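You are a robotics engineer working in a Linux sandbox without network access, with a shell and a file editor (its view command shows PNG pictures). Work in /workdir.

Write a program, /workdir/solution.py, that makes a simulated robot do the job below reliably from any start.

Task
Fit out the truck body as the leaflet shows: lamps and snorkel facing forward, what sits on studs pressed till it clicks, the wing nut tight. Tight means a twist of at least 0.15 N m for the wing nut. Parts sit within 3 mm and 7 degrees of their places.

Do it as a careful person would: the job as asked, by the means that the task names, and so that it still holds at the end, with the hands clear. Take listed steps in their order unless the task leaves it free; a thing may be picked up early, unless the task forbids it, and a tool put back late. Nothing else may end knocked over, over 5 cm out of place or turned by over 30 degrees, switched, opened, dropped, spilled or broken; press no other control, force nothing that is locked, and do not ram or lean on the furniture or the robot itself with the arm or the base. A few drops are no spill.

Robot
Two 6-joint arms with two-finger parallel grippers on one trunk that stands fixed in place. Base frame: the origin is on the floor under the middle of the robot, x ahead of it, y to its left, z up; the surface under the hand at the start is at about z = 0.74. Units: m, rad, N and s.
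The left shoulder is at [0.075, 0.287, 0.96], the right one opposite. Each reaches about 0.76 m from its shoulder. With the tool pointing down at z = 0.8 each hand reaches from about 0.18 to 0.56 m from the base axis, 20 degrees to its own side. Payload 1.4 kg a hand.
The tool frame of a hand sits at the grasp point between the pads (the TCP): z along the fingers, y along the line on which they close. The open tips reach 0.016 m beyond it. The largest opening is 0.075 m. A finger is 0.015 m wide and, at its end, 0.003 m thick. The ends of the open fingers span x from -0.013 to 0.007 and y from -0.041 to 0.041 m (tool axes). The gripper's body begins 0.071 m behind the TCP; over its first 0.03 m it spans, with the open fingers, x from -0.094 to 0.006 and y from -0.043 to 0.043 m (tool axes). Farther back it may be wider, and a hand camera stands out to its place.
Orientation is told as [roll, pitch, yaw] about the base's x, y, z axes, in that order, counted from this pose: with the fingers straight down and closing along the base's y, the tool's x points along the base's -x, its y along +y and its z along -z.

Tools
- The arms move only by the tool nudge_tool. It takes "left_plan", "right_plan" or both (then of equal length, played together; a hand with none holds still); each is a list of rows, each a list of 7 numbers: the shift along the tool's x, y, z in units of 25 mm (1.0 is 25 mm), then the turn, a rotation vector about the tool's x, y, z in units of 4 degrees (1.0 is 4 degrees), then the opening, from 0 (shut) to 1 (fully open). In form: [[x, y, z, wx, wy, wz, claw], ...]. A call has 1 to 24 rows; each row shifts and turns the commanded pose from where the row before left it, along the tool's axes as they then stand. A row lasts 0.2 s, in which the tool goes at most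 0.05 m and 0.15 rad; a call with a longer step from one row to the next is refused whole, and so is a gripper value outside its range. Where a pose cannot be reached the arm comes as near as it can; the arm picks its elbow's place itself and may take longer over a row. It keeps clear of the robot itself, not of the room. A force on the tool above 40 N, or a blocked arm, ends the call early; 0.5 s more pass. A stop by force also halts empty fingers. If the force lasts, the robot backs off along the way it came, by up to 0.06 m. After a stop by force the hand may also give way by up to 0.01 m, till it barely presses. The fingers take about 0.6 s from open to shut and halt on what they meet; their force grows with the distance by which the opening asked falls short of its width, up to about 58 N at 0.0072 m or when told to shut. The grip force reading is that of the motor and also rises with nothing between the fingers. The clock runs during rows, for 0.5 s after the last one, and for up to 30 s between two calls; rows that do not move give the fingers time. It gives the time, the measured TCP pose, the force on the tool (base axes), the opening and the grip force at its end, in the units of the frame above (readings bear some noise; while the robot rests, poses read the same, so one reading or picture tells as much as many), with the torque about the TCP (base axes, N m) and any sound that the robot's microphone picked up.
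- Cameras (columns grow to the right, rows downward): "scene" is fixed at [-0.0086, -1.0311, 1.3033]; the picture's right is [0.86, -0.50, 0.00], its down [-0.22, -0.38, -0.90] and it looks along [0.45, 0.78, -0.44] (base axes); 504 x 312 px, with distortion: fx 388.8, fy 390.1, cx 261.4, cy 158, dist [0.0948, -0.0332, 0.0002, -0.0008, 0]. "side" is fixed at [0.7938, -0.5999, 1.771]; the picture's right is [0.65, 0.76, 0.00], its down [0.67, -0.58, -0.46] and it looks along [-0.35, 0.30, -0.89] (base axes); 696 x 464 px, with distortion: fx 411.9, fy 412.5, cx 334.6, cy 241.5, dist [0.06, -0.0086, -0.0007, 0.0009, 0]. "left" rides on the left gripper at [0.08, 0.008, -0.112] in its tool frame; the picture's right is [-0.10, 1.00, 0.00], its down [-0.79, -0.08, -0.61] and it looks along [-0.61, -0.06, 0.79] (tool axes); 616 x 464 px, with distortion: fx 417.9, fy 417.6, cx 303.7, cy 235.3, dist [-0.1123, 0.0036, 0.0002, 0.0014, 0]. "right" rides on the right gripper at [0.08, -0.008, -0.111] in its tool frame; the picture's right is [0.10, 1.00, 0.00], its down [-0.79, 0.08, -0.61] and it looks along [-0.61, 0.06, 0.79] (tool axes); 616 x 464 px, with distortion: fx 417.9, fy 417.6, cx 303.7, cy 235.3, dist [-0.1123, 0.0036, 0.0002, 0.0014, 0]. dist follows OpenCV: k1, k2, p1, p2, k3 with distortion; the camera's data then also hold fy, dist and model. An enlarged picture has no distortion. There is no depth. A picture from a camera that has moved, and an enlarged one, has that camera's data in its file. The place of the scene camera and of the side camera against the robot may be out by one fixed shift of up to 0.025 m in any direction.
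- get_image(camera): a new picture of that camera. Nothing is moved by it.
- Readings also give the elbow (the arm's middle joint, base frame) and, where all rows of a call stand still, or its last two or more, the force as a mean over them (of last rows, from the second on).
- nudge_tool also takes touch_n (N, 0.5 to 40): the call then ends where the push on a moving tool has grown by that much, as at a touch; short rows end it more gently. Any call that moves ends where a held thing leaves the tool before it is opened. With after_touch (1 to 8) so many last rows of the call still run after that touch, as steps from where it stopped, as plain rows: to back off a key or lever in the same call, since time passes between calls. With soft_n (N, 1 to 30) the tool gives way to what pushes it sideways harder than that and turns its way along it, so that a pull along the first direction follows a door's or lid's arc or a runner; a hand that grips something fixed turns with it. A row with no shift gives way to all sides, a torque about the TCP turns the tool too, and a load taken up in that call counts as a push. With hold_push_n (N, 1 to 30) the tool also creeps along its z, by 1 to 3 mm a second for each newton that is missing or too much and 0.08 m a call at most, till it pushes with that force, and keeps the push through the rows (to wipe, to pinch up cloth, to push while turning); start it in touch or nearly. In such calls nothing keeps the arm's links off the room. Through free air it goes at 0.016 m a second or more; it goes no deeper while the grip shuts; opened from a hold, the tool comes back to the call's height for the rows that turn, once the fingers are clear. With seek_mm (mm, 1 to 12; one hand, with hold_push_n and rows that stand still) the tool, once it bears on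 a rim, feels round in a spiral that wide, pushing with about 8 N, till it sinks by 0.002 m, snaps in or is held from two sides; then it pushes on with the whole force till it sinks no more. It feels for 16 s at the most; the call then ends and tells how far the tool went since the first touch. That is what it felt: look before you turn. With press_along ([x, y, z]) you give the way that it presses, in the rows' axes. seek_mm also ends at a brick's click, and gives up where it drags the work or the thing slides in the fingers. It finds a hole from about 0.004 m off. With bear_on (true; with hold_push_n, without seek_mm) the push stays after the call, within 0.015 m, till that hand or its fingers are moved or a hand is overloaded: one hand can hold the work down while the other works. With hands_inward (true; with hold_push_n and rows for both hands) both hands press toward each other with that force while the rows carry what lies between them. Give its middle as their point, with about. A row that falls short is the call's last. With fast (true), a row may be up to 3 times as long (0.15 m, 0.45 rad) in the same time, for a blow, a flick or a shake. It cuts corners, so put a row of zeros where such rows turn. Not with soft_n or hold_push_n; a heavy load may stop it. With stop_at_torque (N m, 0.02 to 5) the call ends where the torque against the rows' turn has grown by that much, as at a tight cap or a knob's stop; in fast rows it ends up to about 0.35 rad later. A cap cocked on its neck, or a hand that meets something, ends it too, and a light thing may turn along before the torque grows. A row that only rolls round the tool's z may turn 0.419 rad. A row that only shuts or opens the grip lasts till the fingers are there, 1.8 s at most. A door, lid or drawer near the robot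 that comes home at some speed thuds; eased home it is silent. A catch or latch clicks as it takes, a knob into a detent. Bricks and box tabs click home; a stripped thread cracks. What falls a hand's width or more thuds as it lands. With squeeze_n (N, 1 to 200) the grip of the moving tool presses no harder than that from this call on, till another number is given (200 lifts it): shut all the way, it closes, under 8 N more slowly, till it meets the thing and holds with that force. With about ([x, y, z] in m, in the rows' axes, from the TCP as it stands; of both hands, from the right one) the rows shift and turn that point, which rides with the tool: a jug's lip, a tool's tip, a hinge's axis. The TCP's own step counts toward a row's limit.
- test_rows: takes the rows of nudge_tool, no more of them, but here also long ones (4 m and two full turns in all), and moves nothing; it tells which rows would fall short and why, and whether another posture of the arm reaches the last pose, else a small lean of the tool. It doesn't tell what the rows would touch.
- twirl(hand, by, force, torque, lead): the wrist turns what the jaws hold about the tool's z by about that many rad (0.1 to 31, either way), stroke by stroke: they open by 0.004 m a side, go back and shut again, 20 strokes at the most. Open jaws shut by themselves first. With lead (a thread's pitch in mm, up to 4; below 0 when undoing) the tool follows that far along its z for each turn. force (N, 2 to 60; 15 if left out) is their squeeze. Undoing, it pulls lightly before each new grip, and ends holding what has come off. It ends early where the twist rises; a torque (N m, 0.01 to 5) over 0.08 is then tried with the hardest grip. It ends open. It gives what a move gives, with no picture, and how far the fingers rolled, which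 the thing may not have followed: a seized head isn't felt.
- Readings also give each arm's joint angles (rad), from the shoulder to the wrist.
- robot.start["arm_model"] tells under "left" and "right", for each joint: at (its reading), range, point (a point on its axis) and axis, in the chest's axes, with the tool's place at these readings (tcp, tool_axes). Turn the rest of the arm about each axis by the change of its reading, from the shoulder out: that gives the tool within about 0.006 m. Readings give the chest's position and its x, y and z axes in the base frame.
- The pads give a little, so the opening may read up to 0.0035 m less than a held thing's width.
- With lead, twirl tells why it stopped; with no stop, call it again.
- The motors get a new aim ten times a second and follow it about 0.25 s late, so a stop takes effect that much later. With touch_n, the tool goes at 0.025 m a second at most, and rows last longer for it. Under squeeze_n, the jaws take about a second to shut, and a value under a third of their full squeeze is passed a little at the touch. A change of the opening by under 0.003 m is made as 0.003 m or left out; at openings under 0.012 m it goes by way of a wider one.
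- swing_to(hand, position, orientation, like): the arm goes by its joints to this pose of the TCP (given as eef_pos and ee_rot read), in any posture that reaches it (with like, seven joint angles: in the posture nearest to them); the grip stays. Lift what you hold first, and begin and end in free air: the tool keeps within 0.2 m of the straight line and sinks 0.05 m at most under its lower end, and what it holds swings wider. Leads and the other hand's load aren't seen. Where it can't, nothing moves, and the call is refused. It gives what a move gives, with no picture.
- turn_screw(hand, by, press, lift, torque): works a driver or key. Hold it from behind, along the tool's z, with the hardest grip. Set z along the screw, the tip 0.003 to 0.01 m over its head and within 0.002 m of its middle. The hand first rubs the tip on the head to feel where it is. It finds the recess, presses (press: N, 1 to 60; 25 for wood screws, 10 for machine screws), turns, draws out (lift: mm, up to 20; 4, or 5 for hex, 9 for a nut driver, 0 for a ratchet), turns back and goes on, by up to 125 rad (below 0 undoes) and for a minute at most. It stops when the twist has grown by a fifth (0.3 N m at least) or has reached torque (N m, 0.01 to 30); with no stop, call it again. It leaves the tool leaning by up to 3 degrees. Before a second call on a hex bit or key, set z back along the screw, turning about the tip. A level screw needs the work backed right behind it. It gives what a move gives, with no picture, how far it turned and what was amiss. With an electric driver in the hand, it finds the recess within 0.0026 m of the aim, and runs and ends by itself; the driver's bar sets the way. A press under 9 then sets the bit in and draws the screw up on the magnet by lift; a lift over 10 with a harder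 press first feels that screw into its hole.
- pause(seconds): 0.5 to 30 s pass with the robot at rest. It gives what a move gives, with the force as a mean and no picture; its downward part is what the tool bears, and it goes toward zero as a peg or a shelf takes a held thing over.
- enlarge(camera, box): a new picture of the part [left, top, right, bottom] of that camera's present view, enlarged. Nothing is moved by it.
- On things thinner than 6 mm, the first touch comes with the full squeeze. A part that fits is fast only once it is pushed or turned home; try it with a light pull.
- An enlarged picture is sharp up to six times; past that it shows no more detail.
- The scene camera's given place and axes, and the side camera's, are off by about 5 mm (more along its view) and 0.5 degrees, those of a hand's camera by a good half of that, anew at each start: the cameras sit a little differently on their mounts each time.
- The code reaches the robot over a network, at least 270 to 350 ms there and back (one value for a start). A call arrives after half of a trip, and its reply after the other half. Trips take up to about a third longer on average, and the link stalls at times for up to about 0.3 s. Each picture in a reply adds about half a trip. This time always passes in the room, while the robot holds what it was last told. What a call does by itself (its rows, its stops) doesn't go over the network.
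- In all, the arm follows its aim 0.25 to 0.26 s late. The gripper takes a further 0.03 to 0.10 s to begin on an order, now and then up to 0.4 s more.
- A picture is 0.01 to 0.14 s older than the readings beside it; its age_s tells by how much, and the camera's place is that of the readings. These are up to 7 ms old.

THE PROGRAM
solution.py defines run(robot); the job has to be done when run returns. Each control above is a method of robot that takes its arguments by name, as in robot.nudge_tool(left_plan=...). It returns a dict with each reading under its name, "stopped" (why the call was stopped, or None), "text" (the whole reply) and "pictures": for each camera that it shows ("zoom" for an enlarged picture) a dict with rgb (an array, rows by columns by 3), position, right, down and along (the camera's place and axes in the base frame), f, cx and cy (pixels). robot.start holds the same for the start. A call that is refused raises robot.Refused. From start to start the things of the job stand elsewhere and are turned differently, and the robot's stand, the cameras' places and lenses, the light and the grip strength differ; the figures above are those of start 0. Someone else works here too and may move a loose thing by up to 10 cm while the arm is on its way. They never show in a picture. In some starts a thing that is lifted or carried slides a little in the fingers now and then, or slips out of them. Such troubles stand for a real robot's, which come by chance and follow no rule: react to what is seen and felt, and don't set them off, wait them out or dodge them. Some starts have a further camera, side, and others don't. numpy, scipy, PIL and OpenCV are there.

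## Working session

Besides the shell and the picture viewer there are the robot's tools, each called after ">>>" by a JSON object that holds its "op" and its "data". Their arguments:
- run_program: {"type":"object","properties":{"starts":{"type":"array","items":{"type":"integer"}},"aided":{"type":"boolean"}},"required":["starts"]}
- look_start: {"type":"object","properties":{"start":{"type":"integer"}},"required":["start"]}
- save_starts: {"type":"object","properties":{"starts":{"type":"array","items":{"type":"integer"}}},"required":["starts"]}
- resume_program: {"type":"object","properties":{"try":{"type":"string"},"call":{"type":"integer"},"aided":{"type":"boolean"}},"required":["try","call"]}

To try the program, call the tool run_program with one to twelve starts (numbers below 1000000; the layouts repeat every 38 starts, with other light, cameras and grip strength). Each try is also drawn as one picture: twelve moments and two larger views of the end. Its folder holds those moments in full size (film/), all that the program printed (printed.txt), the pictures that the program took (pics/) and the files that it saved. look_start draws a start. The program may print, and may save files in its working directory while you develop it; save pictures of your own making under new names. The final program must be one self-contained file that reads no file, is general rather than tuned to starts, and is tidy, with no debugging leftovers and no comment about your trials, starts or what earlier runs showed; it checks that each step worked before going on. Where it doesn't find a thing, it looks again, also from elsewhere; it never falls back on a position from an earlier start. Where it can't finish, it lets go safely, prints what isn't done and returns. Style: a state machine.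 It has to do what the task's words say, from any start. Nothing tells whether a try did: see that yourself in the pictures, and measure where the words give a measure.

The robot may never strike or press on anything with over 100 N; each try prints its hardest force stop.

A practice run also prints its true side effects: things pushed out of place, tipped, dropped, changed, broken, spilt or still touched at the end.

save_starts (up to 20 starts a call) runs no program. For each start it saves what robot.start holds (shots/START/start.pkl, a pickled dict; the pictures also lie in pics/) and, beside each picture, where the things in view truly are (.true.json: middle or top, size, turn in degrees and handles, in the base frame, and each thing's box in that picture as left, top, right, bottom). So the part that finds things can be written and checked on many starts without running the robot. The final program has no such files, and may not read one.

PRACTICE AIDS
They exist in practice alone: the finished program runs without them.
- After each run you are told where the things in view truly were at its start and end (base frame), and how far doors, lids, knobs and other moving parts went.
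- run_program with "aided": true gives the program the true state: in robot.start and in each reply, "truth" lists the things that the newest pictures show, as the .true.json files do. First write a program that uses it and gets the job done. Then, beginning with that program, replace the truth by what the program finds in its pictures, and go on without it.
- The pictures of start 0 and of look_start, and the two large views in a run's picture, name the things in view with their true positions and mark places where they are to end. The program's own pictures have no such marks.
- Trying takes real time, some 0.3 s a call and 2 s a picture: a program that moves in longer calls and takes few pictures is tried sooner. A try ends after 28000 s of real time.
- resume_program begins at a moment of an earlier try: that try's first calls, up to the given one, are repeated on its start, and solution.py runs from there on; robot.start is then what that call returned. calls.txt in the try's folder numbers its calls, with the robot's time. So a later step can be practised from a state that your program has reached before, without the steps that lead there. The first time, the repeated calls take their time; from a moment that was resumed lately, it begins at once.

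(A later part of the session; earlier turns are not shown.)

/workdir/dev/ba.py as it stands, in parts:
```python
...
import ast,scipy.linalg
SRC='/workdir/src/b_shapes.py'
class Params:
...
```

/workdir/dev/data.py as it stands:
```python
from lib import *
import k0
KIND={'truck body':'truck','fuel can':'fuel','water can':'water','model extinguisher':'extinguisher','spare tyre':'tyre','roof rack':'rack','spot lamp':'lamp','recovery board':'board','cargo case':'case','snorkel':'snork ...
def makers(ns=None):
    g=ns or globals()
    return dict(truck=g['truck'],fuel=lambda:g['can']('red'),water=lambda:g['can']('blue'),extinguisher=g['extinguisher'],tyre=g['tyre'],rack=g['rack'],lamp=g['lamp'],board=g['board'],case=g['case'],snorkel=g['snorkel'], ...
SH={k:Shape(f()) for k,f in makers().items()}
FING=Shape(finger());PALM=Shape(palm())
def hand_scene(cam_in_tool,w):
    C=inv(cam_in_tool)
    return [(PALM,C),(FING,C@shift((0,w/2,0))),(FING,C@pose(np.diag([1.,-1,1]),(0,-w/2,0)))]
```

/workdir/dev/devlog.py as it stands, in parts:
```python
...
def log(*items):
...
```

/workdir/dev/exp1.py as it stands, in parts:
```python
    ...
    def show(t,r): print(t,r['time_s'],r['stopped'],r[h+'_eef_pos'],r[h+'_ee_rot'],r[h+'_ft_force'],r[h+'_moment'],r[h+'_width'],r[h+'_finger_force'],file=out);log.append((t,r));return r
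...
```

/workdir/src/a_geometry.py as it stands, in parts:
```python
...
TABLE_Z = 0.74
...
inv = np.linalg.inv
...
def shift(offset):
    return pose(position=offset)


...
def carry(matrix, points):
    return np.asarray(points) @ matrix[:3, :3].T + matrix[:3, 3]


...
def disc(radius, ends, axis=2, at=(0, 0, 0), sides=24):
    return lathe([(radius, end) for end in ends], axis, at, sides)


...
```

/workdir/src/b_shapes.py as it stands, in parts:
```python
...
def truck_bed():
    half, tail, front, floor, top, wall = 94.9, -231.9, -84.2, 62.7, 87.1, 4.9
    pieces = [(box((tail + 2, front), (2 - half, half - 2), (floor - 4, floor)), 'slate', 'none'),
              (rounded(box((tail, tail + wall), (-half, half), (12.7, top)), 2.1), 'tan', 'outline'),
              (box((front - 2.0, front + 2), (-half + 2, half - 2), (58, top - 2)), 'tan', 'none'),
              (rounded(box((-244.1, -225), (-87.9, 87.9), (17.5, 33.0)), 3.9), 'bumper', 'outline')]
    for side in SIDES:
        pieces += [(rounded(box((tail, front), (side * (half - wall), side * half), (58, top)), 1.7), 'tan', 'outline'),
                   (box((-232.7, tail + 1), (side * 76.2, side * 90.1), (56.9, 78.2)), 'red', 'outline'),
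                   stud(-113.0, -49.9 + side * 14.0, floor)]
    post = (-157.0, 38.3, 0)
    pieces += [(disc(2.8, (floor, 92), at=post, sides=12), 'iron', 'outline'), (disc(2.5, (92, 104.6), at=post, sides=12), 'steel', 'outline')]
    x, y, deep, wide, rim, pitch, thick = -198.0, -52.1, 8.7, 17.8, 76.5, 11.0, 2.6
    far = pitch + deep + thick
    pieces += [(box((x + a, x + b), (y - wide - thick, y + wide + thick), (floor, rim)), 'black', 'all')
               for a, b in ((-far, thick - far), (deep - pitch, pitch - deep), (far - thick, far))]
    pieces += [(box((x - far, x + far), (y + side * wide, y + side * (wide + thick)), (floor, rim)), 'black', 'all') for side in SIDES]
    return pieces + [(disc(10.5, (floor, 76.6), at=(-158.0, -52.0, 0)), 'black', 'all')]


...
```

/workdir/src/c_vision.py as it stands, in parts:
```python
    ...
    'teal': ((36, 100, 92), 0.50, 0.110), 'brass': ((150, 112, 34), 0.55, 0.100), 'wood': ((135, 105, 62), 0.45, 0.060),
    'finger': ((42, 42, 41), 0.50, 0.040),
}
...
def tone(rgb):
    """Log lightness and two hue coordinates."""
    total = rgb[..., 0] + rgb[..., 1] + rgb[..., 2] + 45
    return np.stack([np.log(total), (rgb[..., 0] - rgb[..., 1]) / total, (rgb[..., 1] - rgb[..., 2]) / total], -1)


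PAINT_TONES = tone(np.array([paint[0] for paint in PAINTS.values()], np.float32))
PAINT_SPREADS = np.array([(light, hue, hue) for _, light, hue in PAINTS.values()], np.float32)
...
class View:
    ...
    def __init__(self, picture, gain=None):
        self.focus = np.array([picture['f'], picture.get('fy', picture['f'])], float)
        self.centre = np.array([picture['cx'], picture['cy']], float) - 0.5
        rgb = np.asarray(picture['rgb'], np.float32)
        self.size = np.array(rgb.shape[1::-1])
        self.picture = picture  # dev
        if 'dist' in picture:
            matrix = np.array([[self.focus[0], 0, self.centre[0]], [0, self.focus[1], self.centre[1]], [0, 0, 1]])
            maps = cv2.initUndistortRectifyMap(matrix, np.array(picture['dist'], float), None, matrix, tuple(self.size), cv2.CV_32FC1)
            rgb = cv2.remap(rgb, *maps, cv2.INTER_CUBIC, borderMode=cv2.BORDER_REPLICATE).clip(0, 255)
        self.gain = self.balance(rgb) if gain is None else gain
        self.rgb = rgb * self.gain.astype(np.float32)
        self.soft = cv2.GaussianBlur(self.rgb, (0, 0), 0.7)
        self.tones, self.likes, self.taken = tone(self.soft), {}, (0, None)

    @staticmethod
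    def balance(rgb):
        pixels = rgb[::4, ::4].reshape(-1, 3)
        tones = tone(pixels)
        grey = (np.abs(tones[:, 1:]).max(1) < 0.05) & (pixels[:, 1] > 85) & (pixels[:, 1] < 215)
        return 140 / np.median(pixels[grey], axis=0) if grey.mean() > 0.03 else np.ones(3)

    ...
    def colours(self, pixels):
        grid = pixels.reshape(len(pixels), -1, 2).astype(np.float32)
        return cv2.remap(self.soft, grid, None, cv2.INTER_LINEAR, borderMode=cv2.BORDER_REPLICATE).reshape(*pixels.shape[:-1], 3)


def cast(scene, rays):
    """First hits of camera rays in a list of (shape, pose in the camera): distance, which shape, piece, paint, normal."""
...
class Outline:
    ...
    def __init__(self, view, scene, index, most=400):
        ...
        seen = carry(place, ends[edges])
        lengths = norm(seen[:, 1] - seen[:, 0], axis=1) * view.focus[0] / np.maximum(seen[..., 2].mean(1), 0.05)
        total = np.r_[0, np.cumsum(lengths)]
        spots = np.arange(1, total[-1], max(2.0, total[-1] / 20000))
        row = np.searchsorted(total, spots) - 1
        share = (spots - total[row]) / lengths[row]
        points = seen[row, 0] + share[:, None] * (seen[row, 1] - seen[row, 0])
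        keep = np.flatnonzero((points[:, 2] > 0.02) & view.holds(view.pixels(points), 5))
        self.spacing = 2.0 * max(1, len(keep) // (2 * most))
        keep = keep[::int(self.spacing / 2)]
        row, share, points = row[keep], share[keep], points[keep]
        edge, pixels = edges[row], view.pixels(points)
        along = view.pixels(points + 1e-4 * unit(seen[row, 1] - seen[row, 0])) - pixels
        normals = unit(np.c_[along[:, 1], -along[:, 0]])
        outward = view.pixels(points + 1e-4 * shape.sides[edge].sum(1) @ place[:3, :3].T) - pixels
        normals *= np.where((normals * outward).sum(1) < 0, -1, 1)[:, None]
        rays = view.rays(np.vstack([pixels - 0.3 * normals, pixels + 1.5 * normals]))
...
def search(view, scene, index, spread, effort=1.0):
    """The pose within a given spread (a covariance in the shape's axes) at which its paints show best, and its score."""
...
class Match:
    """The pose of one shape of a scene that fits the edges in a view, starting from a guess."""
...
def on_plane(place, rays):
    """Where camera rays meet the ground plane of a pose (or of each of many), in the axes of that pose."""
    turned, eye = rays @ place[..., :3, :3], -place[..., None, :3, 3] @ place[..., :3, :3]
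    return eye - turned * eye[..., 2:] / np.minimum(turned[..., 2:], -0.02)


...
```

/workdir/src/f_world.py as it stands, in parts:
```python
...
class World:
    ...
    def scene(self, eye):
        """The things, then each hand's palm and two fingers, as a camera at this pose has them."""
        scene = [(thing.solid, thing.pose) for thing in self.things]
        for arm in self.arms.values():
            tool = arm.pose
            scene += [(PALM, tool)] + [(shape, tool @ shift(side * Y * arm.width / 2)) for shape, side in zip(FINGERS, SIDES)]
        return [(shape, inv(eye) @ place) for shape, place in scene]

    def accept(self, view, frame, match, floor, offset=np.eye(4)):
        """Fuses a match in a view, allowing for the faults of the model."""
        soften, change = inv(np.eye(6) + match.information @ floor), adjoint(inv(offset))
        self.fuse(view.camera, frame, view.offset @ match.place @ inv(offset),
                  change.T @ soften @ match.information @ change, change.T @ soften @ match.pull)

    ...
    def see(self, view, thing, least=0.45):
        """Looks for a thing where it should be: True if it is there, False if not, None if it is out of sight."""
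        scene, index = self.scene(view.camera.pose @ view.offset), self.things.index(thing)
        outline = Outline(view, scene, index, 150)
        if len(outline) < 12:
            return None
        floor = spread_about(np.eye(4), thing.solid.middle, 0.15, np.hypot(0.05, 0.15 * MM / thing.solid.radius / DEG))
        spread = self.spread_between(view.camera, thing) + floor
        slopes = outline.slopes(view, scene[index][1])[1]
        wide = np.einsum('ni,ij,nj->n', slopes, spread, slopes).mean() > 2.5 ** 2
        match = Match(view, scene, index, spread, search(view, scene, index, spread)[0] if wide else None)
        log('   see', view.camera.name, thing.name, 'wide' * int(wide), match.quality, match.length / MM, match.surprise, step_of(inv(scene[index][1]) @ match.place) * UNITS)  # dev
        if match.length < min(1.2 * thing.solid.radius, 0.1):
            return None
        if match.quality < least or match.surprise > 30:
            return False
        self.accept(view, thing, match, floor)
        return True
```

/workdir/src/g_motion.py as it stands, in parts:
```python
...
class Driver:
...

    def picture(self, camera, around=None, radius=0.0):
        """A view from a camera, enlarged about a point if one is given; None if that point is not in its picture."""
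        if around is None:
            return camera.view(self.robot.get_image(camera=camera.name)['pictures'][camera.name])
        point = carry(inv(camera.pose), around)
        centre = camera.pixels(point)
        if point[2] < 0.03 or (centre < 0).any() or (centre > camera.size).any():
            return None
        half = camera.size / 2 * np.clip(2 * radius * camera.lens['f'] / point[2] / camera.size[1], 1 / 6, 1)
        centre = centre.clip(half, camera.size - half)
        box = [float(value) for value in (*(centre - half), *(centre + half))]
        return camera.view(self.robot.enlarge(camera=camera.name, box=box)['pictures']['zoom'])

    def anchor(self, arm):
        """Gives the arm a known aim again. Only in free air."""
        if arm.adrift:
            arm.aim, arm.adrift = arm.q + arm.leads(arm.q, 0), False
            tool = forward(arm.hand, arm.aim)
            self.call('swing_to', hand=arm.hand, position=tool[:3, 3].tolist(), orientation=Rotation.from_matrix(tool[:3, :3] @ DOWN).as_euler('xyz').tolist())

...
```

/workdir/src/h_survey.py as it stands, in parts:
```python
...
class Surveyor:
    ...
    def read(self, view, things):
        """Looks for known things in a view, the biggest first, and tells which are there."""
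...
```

View /workdir/tmp/a.png

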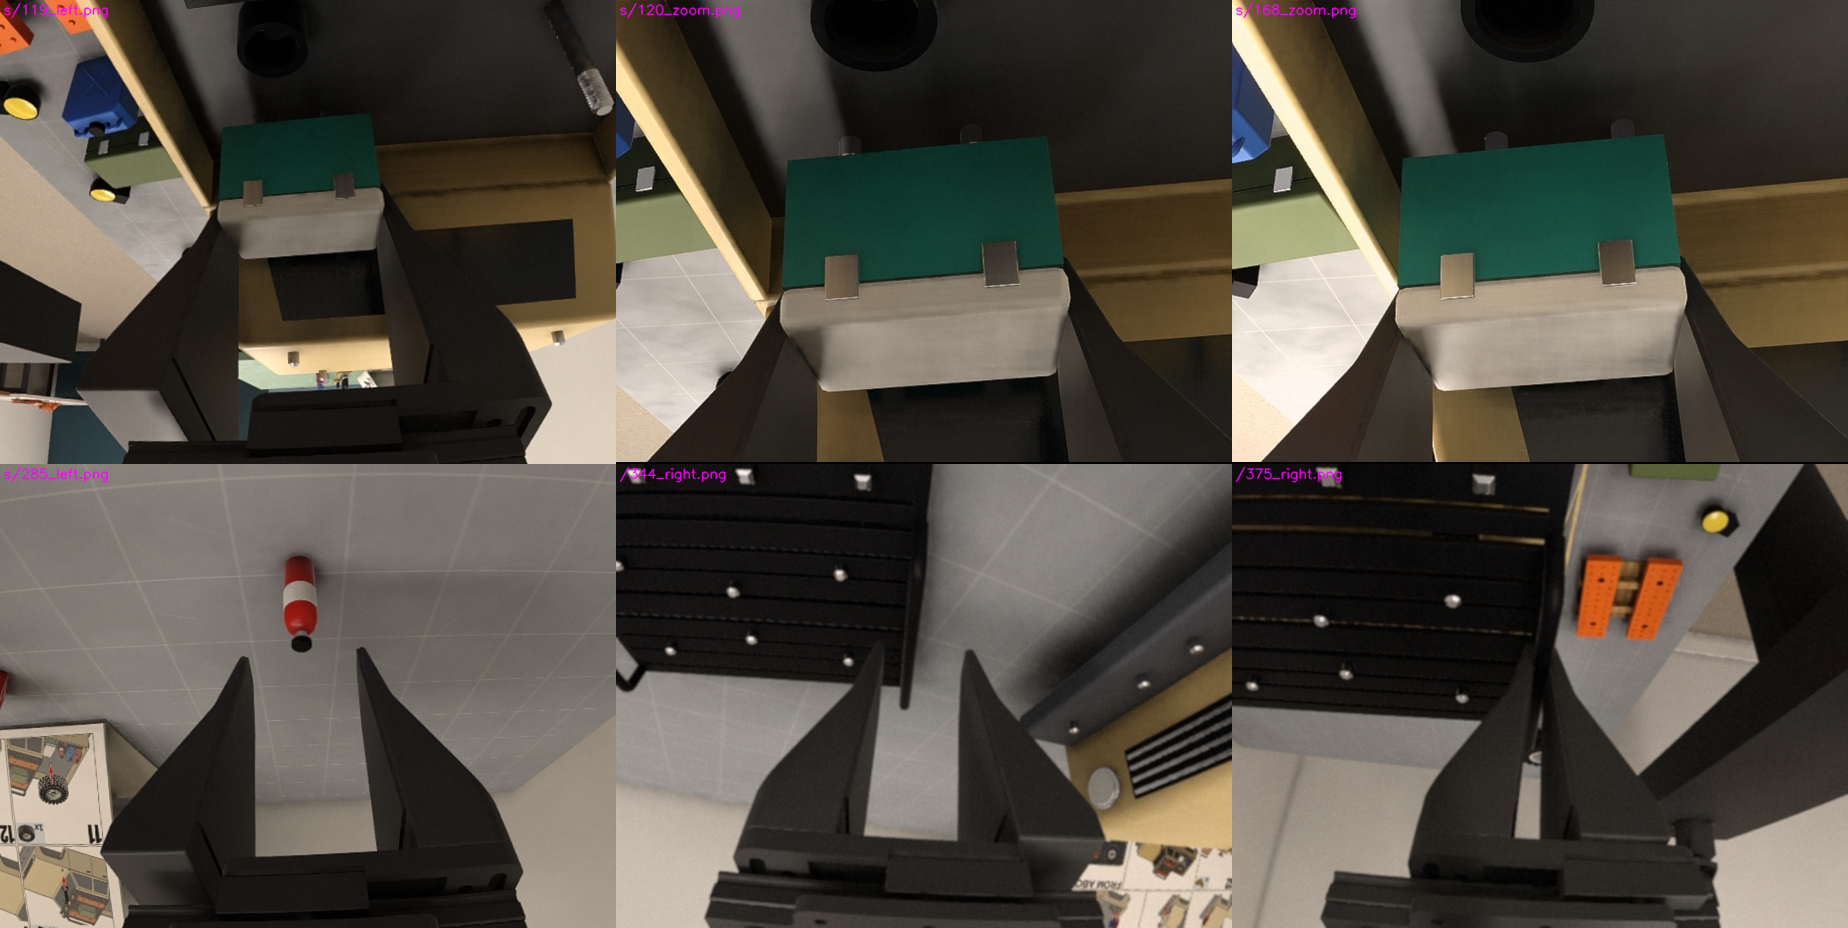

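```bash
cd /workdir
python - <<'EOF'
p='/workdir/src/b_shapes.py';s=open(p).read()
s=s.replace('''              (box((front - 2.0, front + 2), (-half + 2, half - 2), (58, top - 2)), 'tan', 'none'),
''','''              (box((front - 2.0, front + 2), (-half + 2, half - 2), (58, top - 2)), 'tan', 'none'),
              (box((front - 2.1, front), (wall - half, half - wall), (floor, floor + 1)), 'tan', 'outline'),
              (box((tail + 3, tail + wall + 1 / 10), (wall - half, half - wall), (floor, floor + 1)), 'tan', 'outline'),
''')
s=s.replace('''                   (box((-232.7, tail + 1)''','''                   (box((tail + wall, front), (side * (half - wall - 1 / 10), side * (half - 3)), (floor, floor + 1)), 'tan', 'outline'),
                   (box((-232.7, tail + 1)''')
s=s.replace("""    return pieces + [(disc(10.5, (floor, 76.6), at=(-158.0, -52.0, 0)), 'black', 'all')]""","""    holder, lip = (-158.0, -52.0, 0), 76.6
    return pieces + [(disc(10.5, (floor, lip), at=holder), 'black', 'all'), (disc(7.8, (lip - 1, lip + 1 / 20), at=holder), 'shade', 'outline')]""")
open(p,'w').write(s)

p='/workdir/src/c_vision.py';s=open(p).read()
s=s.replace("""    'finger': ((42, 42, 41), 0.50, 0.040),""","""    'finger': ((42, 42, 41), 0.50, 0.040), 'shade': ((8, 8, 8), 0.35, 0.050),""")
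s=s.replace('''        self.gain = self.balance(rgb) if gain is None else gain
        self.rgb = rgb * self.gain.astype(np.float32)
        self.soft = cv2.GaussianBlur(self.rgb, (0, 0), 0.7)
        self.tones, self.likes, self.taken = tone(self.soft), {}, (0, None)
''','''        self.gain, self.rgb, self.taken = self.balance(rgb) if gain is None else gain, rgb, (0, None)
        self.brighten(self.gain)

    def brighten(self, factor):
        self.rgb = self.rgb * np.float32(factor)
        self.soft = cv2.GaussianBlur(self.rgb, (0, 0), 0.7)
        self.tones, self.likes = tone(self.soft), {}
''')
s=s.replace("self.spacing = 2.0 * max(1, len(keep) // (2 * most))","self.spacing = 2.0 * max(1, len(keep) // (most * (2 + len(shape.hulls) // 20)))")
open(p,'w').write(s)

p='/workdir/src/f_world.py';s=open(p).read()
s=s.replace('''    def accept(self, view''','''    def expose(self, view):
        """Evens out the camera's exposure by the paints that the view should show."""
        eye = view.camera.pose @ view.offset
        pixels = view.size * (np.indices((24, 24)).reshape(2, -1).T + 0.5) / 24
        rays = view.rays(pixels)
        _, which, _, paint, _ = cast(self.scene(eye), rays)
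        spots = on_plane(inv(eye) @ shift(TABLE_Z * Z), rays)[:, :2]
        known = np.where(which < 0, (np.abs(spots - (0.5, -0.1)) < (0.25, 0.55)).all(1), which < len(self.things))
        weights = known / PAINT_SPREADS[paint, 0] ** 2 * np.where(PAINT_TONES[paint, 0] > 5, 1, 0.2)
        if known.sum() > 40:
            ratios = (np.exp(PAINT_TONES[paint, 0]) - 42) / (view.colours(pixels).sum(1) + 3)
            order = ratios.argsort()
            view.brighten(np.clip(ratios[order[np.searchsorted(weights[order].cumsum(), 0.4 * weights.sum())]], 0.5, 1.5))
            view.factor = ratios[order[np.searchsorted(weights[order].cumsum(), 0.4 * weights.sum())]]  # dev

    def accept(self, view''')
s=s.replace('''        match = Match(view, scene, index, spread, search(view, scene, index, spread)[0] if wide else None)
        log(''','''        guesses = [None] + ([search(view, scene, index, spread)[0]] if wide else [])
        match = max((Match(view, scene, index, spread, guess) for guess in guesses), key=lambda match: match.quality - 0.005 * match.surprise)
        log(''')
open(p,'w').write(s)
p='/workdir/src/g_motion.py';s=open(p).read()
a=s.index("    def picture(");b=s.index("    def anchor")
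s=s[:a]+'''    def picture(self, camera, around=None, radius=0.0):
        """A view from a camera, enlarged about a point if one is given; None if that point is not in its picture."""
        if around is None:
            view = camera.view(self.robot.get_image(camera=camera.name)['pictures'][camera.name])
        else:
            point = carry(inv(camera.pose), around)
            centre = camera.pixels(point)
            if point[2] < 0.03 or (centre < 0).any() or (centre > camera.size).any():
                return None
            half = camera.size / 2 * np.clip(2 * radius * camera.lens['f'] / point[2] / camera.size[1], 1 / 6, 1)
            centre = centre.clip(half, camera.size - half)
            box = [float(value) for value in (*(centre - half), *(centre + half))]
            view = camera.view(self.robot.enlarge(camera=camera.name, box=box)['pictures']['zoom'])
        self.world.expose(view)
        return view

'''+s[b:]
open(p,'w').write(s)
EOF
ls runs/028_start14/pics/*.png | wc -l; cat runs/028_start14/pics/168_zoom.json | head -c 700; echo; sed -n 134,140p runs/028_start14/calls.txt | cut -c1-200; sed -n 166,170p runs/028_start14/calls.txt | cut -c1-200; cat dev/ba.py
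```

```text
37
{"position": [0.3989, -0.0148, 0.9199], "right": [0.9992, 0.0081, 0.0384], "down": [-0.0322, -0.3903, 0.9201], "along": [0.0225, -0.9206, -0.3898], "f": 728.5, "cx": 314.2, "cy": 349.6, "age_s": 0.044}
134 325.7 s nudge_tool
135 326.0 s enlarge
136 328.6 s nudge_tool
137 330.2 s nudge_tool
138 331.8 s nudge_tool
139 333.4 s nudge_tool
140 335.1 s nudge_tool
166 374.7 s nudge_tool
167 376.4 s nudge_tool
168 378.2 s nudge_tool
169 379.8 s nudge_tool
170 380.1 s enlarge
"""Bundle adjustment of the float literals in src/b_shapes.py. A session = dict(things=[dict(kind,T,prior...)], shots=[dict(C,C0,pics=[(picture,rel)],hand,w,...)])"""
from data import *
import ast,scipy.linalg
SRC='/workdir/src/b_shapes.py'
class Params:
    def __init__(s):
        s.text=open(SRC).read();s.tree=ast.parse(s.text)
        s.nodes=[(f.name,n) for f in s.tree.body if isinstance(f,ast.FunctionDef) for n in ast.walk(f) if isinstance(n,ast.Constant) and isinstance(n.value,float)]
        s.x=np.array([n.value for _,n in s.nodes]);s.x0=s.x.copy();s.build()
    def pieces(s,x):
        for (_,n),v in zip(s.nodes,x): n.value=float(v)
        ns=dict(globals());exec(compile(s.tree,'b','exec'),ns)
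        m=makers(ns);m['finger']=ns['finger']
        if 'pallet' in ns: m['pallet']=ns['pallet']
        return m
    def corners(s,x): return {k:np.vstack([p[0] for p in f()])*MM for k,f in s.pieces(x).items()}
    def build(s):
        s.shapes={k:Shape(f()) for k,f in s.pieces(s.x).items()}
    def derive(s):
        c0=s.corners(s.x);s.d={k:[] for k in c0}
        for i in range(len(s.x)):
            x=s.x.copy();x[i]+=.01
            for k,c in s.corners(x).items():
                if np.abs(c-c0[k]).max()>1e-9: s.d[k].append((i,(c-c0[k])/.01))
        s.d={k:(np.array([i for i,_ in v],int),np.stack([d for _,d in v],-1)) for k,v in s.d.items() if v}
    def save(s):
        L=s.text.split('\n')
        for (_,n),v in sorted(zip(s.nodes,s.x),key=lambda a:(a[0][1].lineno,-a[0][1].col_offset)):
            l=L[n.lineno-1];L[n.lineno-1]=l[:n.col_offset]+repr(round(float(v),1)+0.0)+l[n.end_col_offset:]
        open(SRC,'w').write('\n'.join(L))
_views={}
def getview(p,gain=None):
    v=View(p,gain);return v
def shot_scene(S,sh,rel,P):
    C=inv(sh['C']@rel);sc=[(P.shapes[t['kind']],C@t['T']) for t in S['things']]
    if sh.get('hand'):
        M=inv(S['mount'][sh['hand']]@rel);w=sh['w']
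        sc+=[(PALM,M),(P.shapes['finger'],M@shift((0,w/2,0))),(P.shapes['finger'],M@pose(np.diag([1.,-1,1]),(0,-w/2,0)))]
    return sc
def visible(v,sc,k):
    m=carry(sc[k][1],sc[k][0].middle);r=sc[k][0].radius
    return m[2]>-r and (m[2]<2*r or v.holds(v.pixels(m),-r*v.focus[0]/m[2]))
def iterate(sessions,P,reach=4,sig=1.2,free=True,damp=1.0,minq=0.3,only=None):
    if free: P.derive()
    n=len(P.x);offs=[]
    for S in sessions:
        S['o']=n;n+=6*len(S['things'])+18;S['go']=n-6
    H=np.zeros((n,n));g=np.zeros(n);back=[];stat={}
    for S in sessions:
        for sh in S['shots']:
            if sh.get('skip'): continue
            Hs=np.zeros((n+6,n+6));gs=np.zeros(n+6);gain=None;sh['q']={}
            for p,rel in sh['pics']:
                v=View(p,gain);gain=v.gain;sc=shot_scene(S,sh,rel,P);nt=len(S['things'])
                if 'dist' in p and sh.get('hand') and 'grid' in S:
                    e=inv(sh['C'])@S['grid'];A=adjoint(inv(e));gm=GridMatch(v,e,A@np.diag([.003]*3+[.01]*3)**2@A.T,sc[nt:])
                    if gm.quality>.4:
                        y=gm.information@step_of(inv(e)@gm.place)+gm.pull;J=np.c_[np.eye(6),-A];cols=list(range(S['go'],S['go']+6))+list(range(n,n+6))
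                        Hs[np.ix_(cols,cols)]+=J.T@gm.information@J;gs[cols]+=J.T@y;stat.setdefault('grid',[]).append((gm.quality,0));sh['q']['grid']=gm.quality
                for k in range(len(sc)):
                    if k==nt or not visible(v,sc,k) or (k<nt and S['things'][k].get('skip')): continue
                    kind=S['things'][k]['kind'] if k<nt else 'finger'
                    o=Outline(v,sc,k,600)
                    if len(o)<10: continue
                    shape,place=sc[k];scale=v.focus[0]/max(carry(place,shape.middle)[2],.1);noise=np.hypot(.4,.15*MM*scale)
                    off,wt=o.candidates(v,int(reach*max(1,noise/.7)))
                    like=wt*np.exp(-.5*(off/(sig*noise/.5))**2);shr=like/(like.sum(1,keepdims=True)+.08)
                    q=shr.sum(1)@o.contrast/o.contrast.sum();sh['q'][k]=q
                    r=(shr*off).sum(1)/(shr.sum(1)+1e-9);w=shr.sum(1)*o.contrast/(noise**2*max(1,4*MM*scale/o.spacing))
                    stat.setdefault(kind,[]).append((q,np.sqrt(w@r**2/(w.sum()+1e-9))/scale/MM))
                    if q<minq: continue
                    _,J=o.slopes(v,place);cols=[];Js=[]
                    if k<nt:
                        cols+=list(range(S['o']+6*k,S['o']+6*k+6))+list(range(n,n+6));Js+=[J,-J@adjoint(inv(rel@place))]
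                    else:
                        m=S['o']+6*nt+6*(sh['hand']=='right');cols+=list(range(m,m+6));A=adjoint(inv(rel@place)) if k==nt+1 else None
                        F=np.diag([1.,-1,1,1]);
                        if k==nt+1: Js+=[-J@A]
                        else: Js+=[-J@np.diag([1.,-1,1,-1,1,-1])@adjoint(inv(rel@place@F))]
                        w=w*(0.05 if nt else 1)
                    if free and kind in P.d and (only is None or kind in only):
                        idx,d=P.d[kind];e=shape.ends[o.edge];dp=d[e[:,0]]*(1-o.share)[:,None,None]+d[e[:,1]]*o.share[:,None,None]
                        cols+=list(idx);Js.append(np.einsum('ni,nij->nj',J[:,:3],dp))
                    Jf=np.hstack(Js);Hs[np.ix_(cols,cols)]+=Jf.T*w@Jf;gs[cols]+=Jf.T@(w*r)
            W=np.diag(1/np.array(sh.get('sig',[.02]*3+[.08]*3))**2);Hs[n:,n:]+=W;gs[n:]+=W@step_of(inv(sh['C'])@sh['C0'])
            Ci=inv(Hs[n:,n:]);B=Hs[:n,n:].copy();H+=Hs[:n,:n]-B@Ci@B.T;g+=gs[:n]-B@Ci@gs[n:];back.append((sh,Ci,B,gs[n:].copy()));sh['cov']=Ci
        for k,t in enumerate(S['things']):
            i=S['o']+6*k;shape=P.shapes[t['kind']];R=t['T'][:3,:3]
            def add(J,r,s_): H[i:i+6,i:i+6]+=np.outer(J,J)/s_**2;g[i:i+6]+=J*r/s_**2
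            for a in range(6): add(np.eye(6)[a],0,.01 if a<3 else .1)
            if 'centre' in t:
                c=carry(t['T'],shape.middle)
                for a in range(2): add(np.r_[R[a],np.cross(shape.middle,R[a])],t['centre'][a]-c[a],.0007)
            if t.get('floor') is not None:
                z=carry(t['T'],shape.corners)[:,2];lo=shape.corners[z.argmin()]
                if t.get('up') is not None:
                    up=np.array(t['up'],float);lo=shape.middle+up*((shape.corners@up).min()-shape.middle@up);u=R@up
                    for a in range(2): add(np.r_[0,0,0,np.cross(up,R[a])],-u[a],.0005)
                add(np.r_[R[2],np.cross(lo,R[2])],t['floor']-carry(t['T'],lo)[2],.0001)
        H[S['go']:S['go']+6,S['go']:S['go']+6]+=np.diag([1e2,1e2,1e14,1e14,1e14,1e2])
        for j,h in enumerate(('left','right')):
            m=S['o']+6*len(S['things'])+6*j;W=np.diag(1/np.array([.002]*3+[.006]*3)**2);H[m:m+6,m:m+6]+=W
            if 'mount' in S: g[m:m+6]+=W@step_of(inv(S['mount'][h])@S['mount0'][h])
    k=len(P.x);H[:k,:k]+=np.eye(k)*(1/damp**2+1/4**2);g[:k]+=(P.x0-P.x)/4**2
    d=np.linalg.solve(H,g);P.x=P.x+d[:k];P.sd=np.sqrt(np.diag(inv(H))[:k])
    if free: P.build()
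    for sh,Ci,B,gs in back: sh['C']=sh['C']@pose_of(Ci@(gs-B.T@d))
    for S in sessions:
        for k,t in enumerate(S['things']): t['T']=t['T']@pose_of(d[S['o']+6*k:][:6])
        if 'grid' in S: S['grid']=S['grid']@pose_of(d[S['go']:S['go']+6])
        if 'mount' in S:
            for j,h in enumerate(('left','right')): S['mount'][h]=S['mount'][h]@pose_of(d[S['o']+6*len(S['things'])+6*j:][:6])
    print(' '.join(f'{k}:{np.mean([a for a,_ in v]):.2f}/{np.median([b for _,b in v]):.2f}' for k,v in stat.items()),f'dmax {np.abs(d[:len(P.x)]).max():.2f}',flush=True)
RESTS=dict(lamp=[rot_y(-90*DEG)],snorkel=[rot_x(93*DEG),rot_x(-93*DEG)],winch=[rot_y(93*DEG)],bull_bar=[rot_y(96*DEG),np.eye(3)],nut=[rot_y(95*DEG)])
def resting(shape,R,xy,z=0.74):
    c=shape.corners@R.T;m=R@shape.middle;return pose(R,[xy[0]-m[0],xy[1]-m[1],z-c[:,2].min()])
def crops(S,P,k,n=8,size=300,mark=True,gamma=.6):
    out=[]
    for i,sh in enumerate(S['shots']):
        if sh.get('skip'): continue
        for j,(p,rel) in enumerate(sh['pics']):
            m=carry(inv(sh['C']@rel)@S['things'][k]['T'],P.shapes[S['things'][k]['kind']].middle)
            u=m[:2]/m[2]*p['f']+[p['cx'],p['cy']]
            if m[2]>0 and 30<u[0]<p['rgb'].shape[1]-30 and 30<u[1]<p['rgb'].shape[0]-30 and sh.get('q',{}).get(k,1)>0.15: out.append((p['f']/m[2],i,j))
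    best={}
    for s_,i,j in sorted(out): best[i]=(s_,i,j)
    return [crop(S,P,k,i,j,size,mark,gamma) for _,i,j in sorted(best.values())[::-1][:n]]
def crop(S,P,k,i,j,size=300,mark=True,gamma=.6,at=None,r=None):
    sh=S['shots'][i];p,rel=sh['pics'][j];v=View(p);sc=shot_scene(S,sh,rel,P);m=carry(sc[k][1],sc[k][0].middle if at is None else at);u=v.pixels(m);w=(r or sc[k][0].radius*1.1)*v.focus[0]/m[2];s_=size/2/w
    q=dict(f=v.focus[0]*s_,fy=v.focus[1]*s_,cx=(v.centre[0]-u[0])*s_+size/2+.5,cy=(v.centre[1]-u[1])*s_+size/2+.5,rgb=cv2.warpAffine(v.rgb,np.array([[s_,0,size/2-u[0]*s_],[0,s_,size/2-u[1]*s_]]),(size,size),flags=cv2.INTER_CUBIC).clip(0,255))
    return overlay(View(q,np.ones(3)),sc,[k] if mark else [],gamma=gamma)
```

```bash
cd /workdir; wc -l src/*.py dev/*.py; ls runs | tail -5
```

```text
   187 src/a_geometry.py
   210 src/b_shapes.py
   378 src/c_vision.py
   169 src/d_arm.py
   103 src/e_parts.py
   289 src/f_world.py
   212 src/g_motion.py
   280 src/h_survey.py
    57 src/i_plan.py
    85 src/j_hands.py
   131 dev/ba.py
    14 dev/chk.py
    11 dev/data.py
   111 dev/devlog.py
    25 dev/e10.py
    22 dev/e11.py
    31 dev/e12.py
    14 dev/e5.py
    37 dev/e6.py
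    18 dev/e7.py
    13 dev/e8.py
    12 dev/e9.py
    32 dev/errfit.py
    19 dev/exp1.py
    30 dev/exp2.py
    29 dev/exp3.py
    20 dev/exp4.py
    32 dev/fixedcal.py
    60 dev/init0.py
    40 dev/k0.py
    16 dev/lib.py
     9 dev/mk_fingers.py
    27 dev/reach.py
     7 dev/run_ba.py
     9 dev/sh.py
     5 dev/show.py
    50 dev/survey.py
    19 dev/survey2.py
    24 dev/survey3.py
    30 dev/survey4.py
    15 dev/t1.py
    15 dev/t2.py
    25 dev/t3.py
    16 dev/t4.py
    18 dev/t5.py
    14 dev/t6.py
    19 dev/t7.py
    15 dev/t8.py
    19 dev/tri.py
    21 dev/util.py
  3044 total
024_start14
025_start14
026_start14
027_start14
028_start14
```

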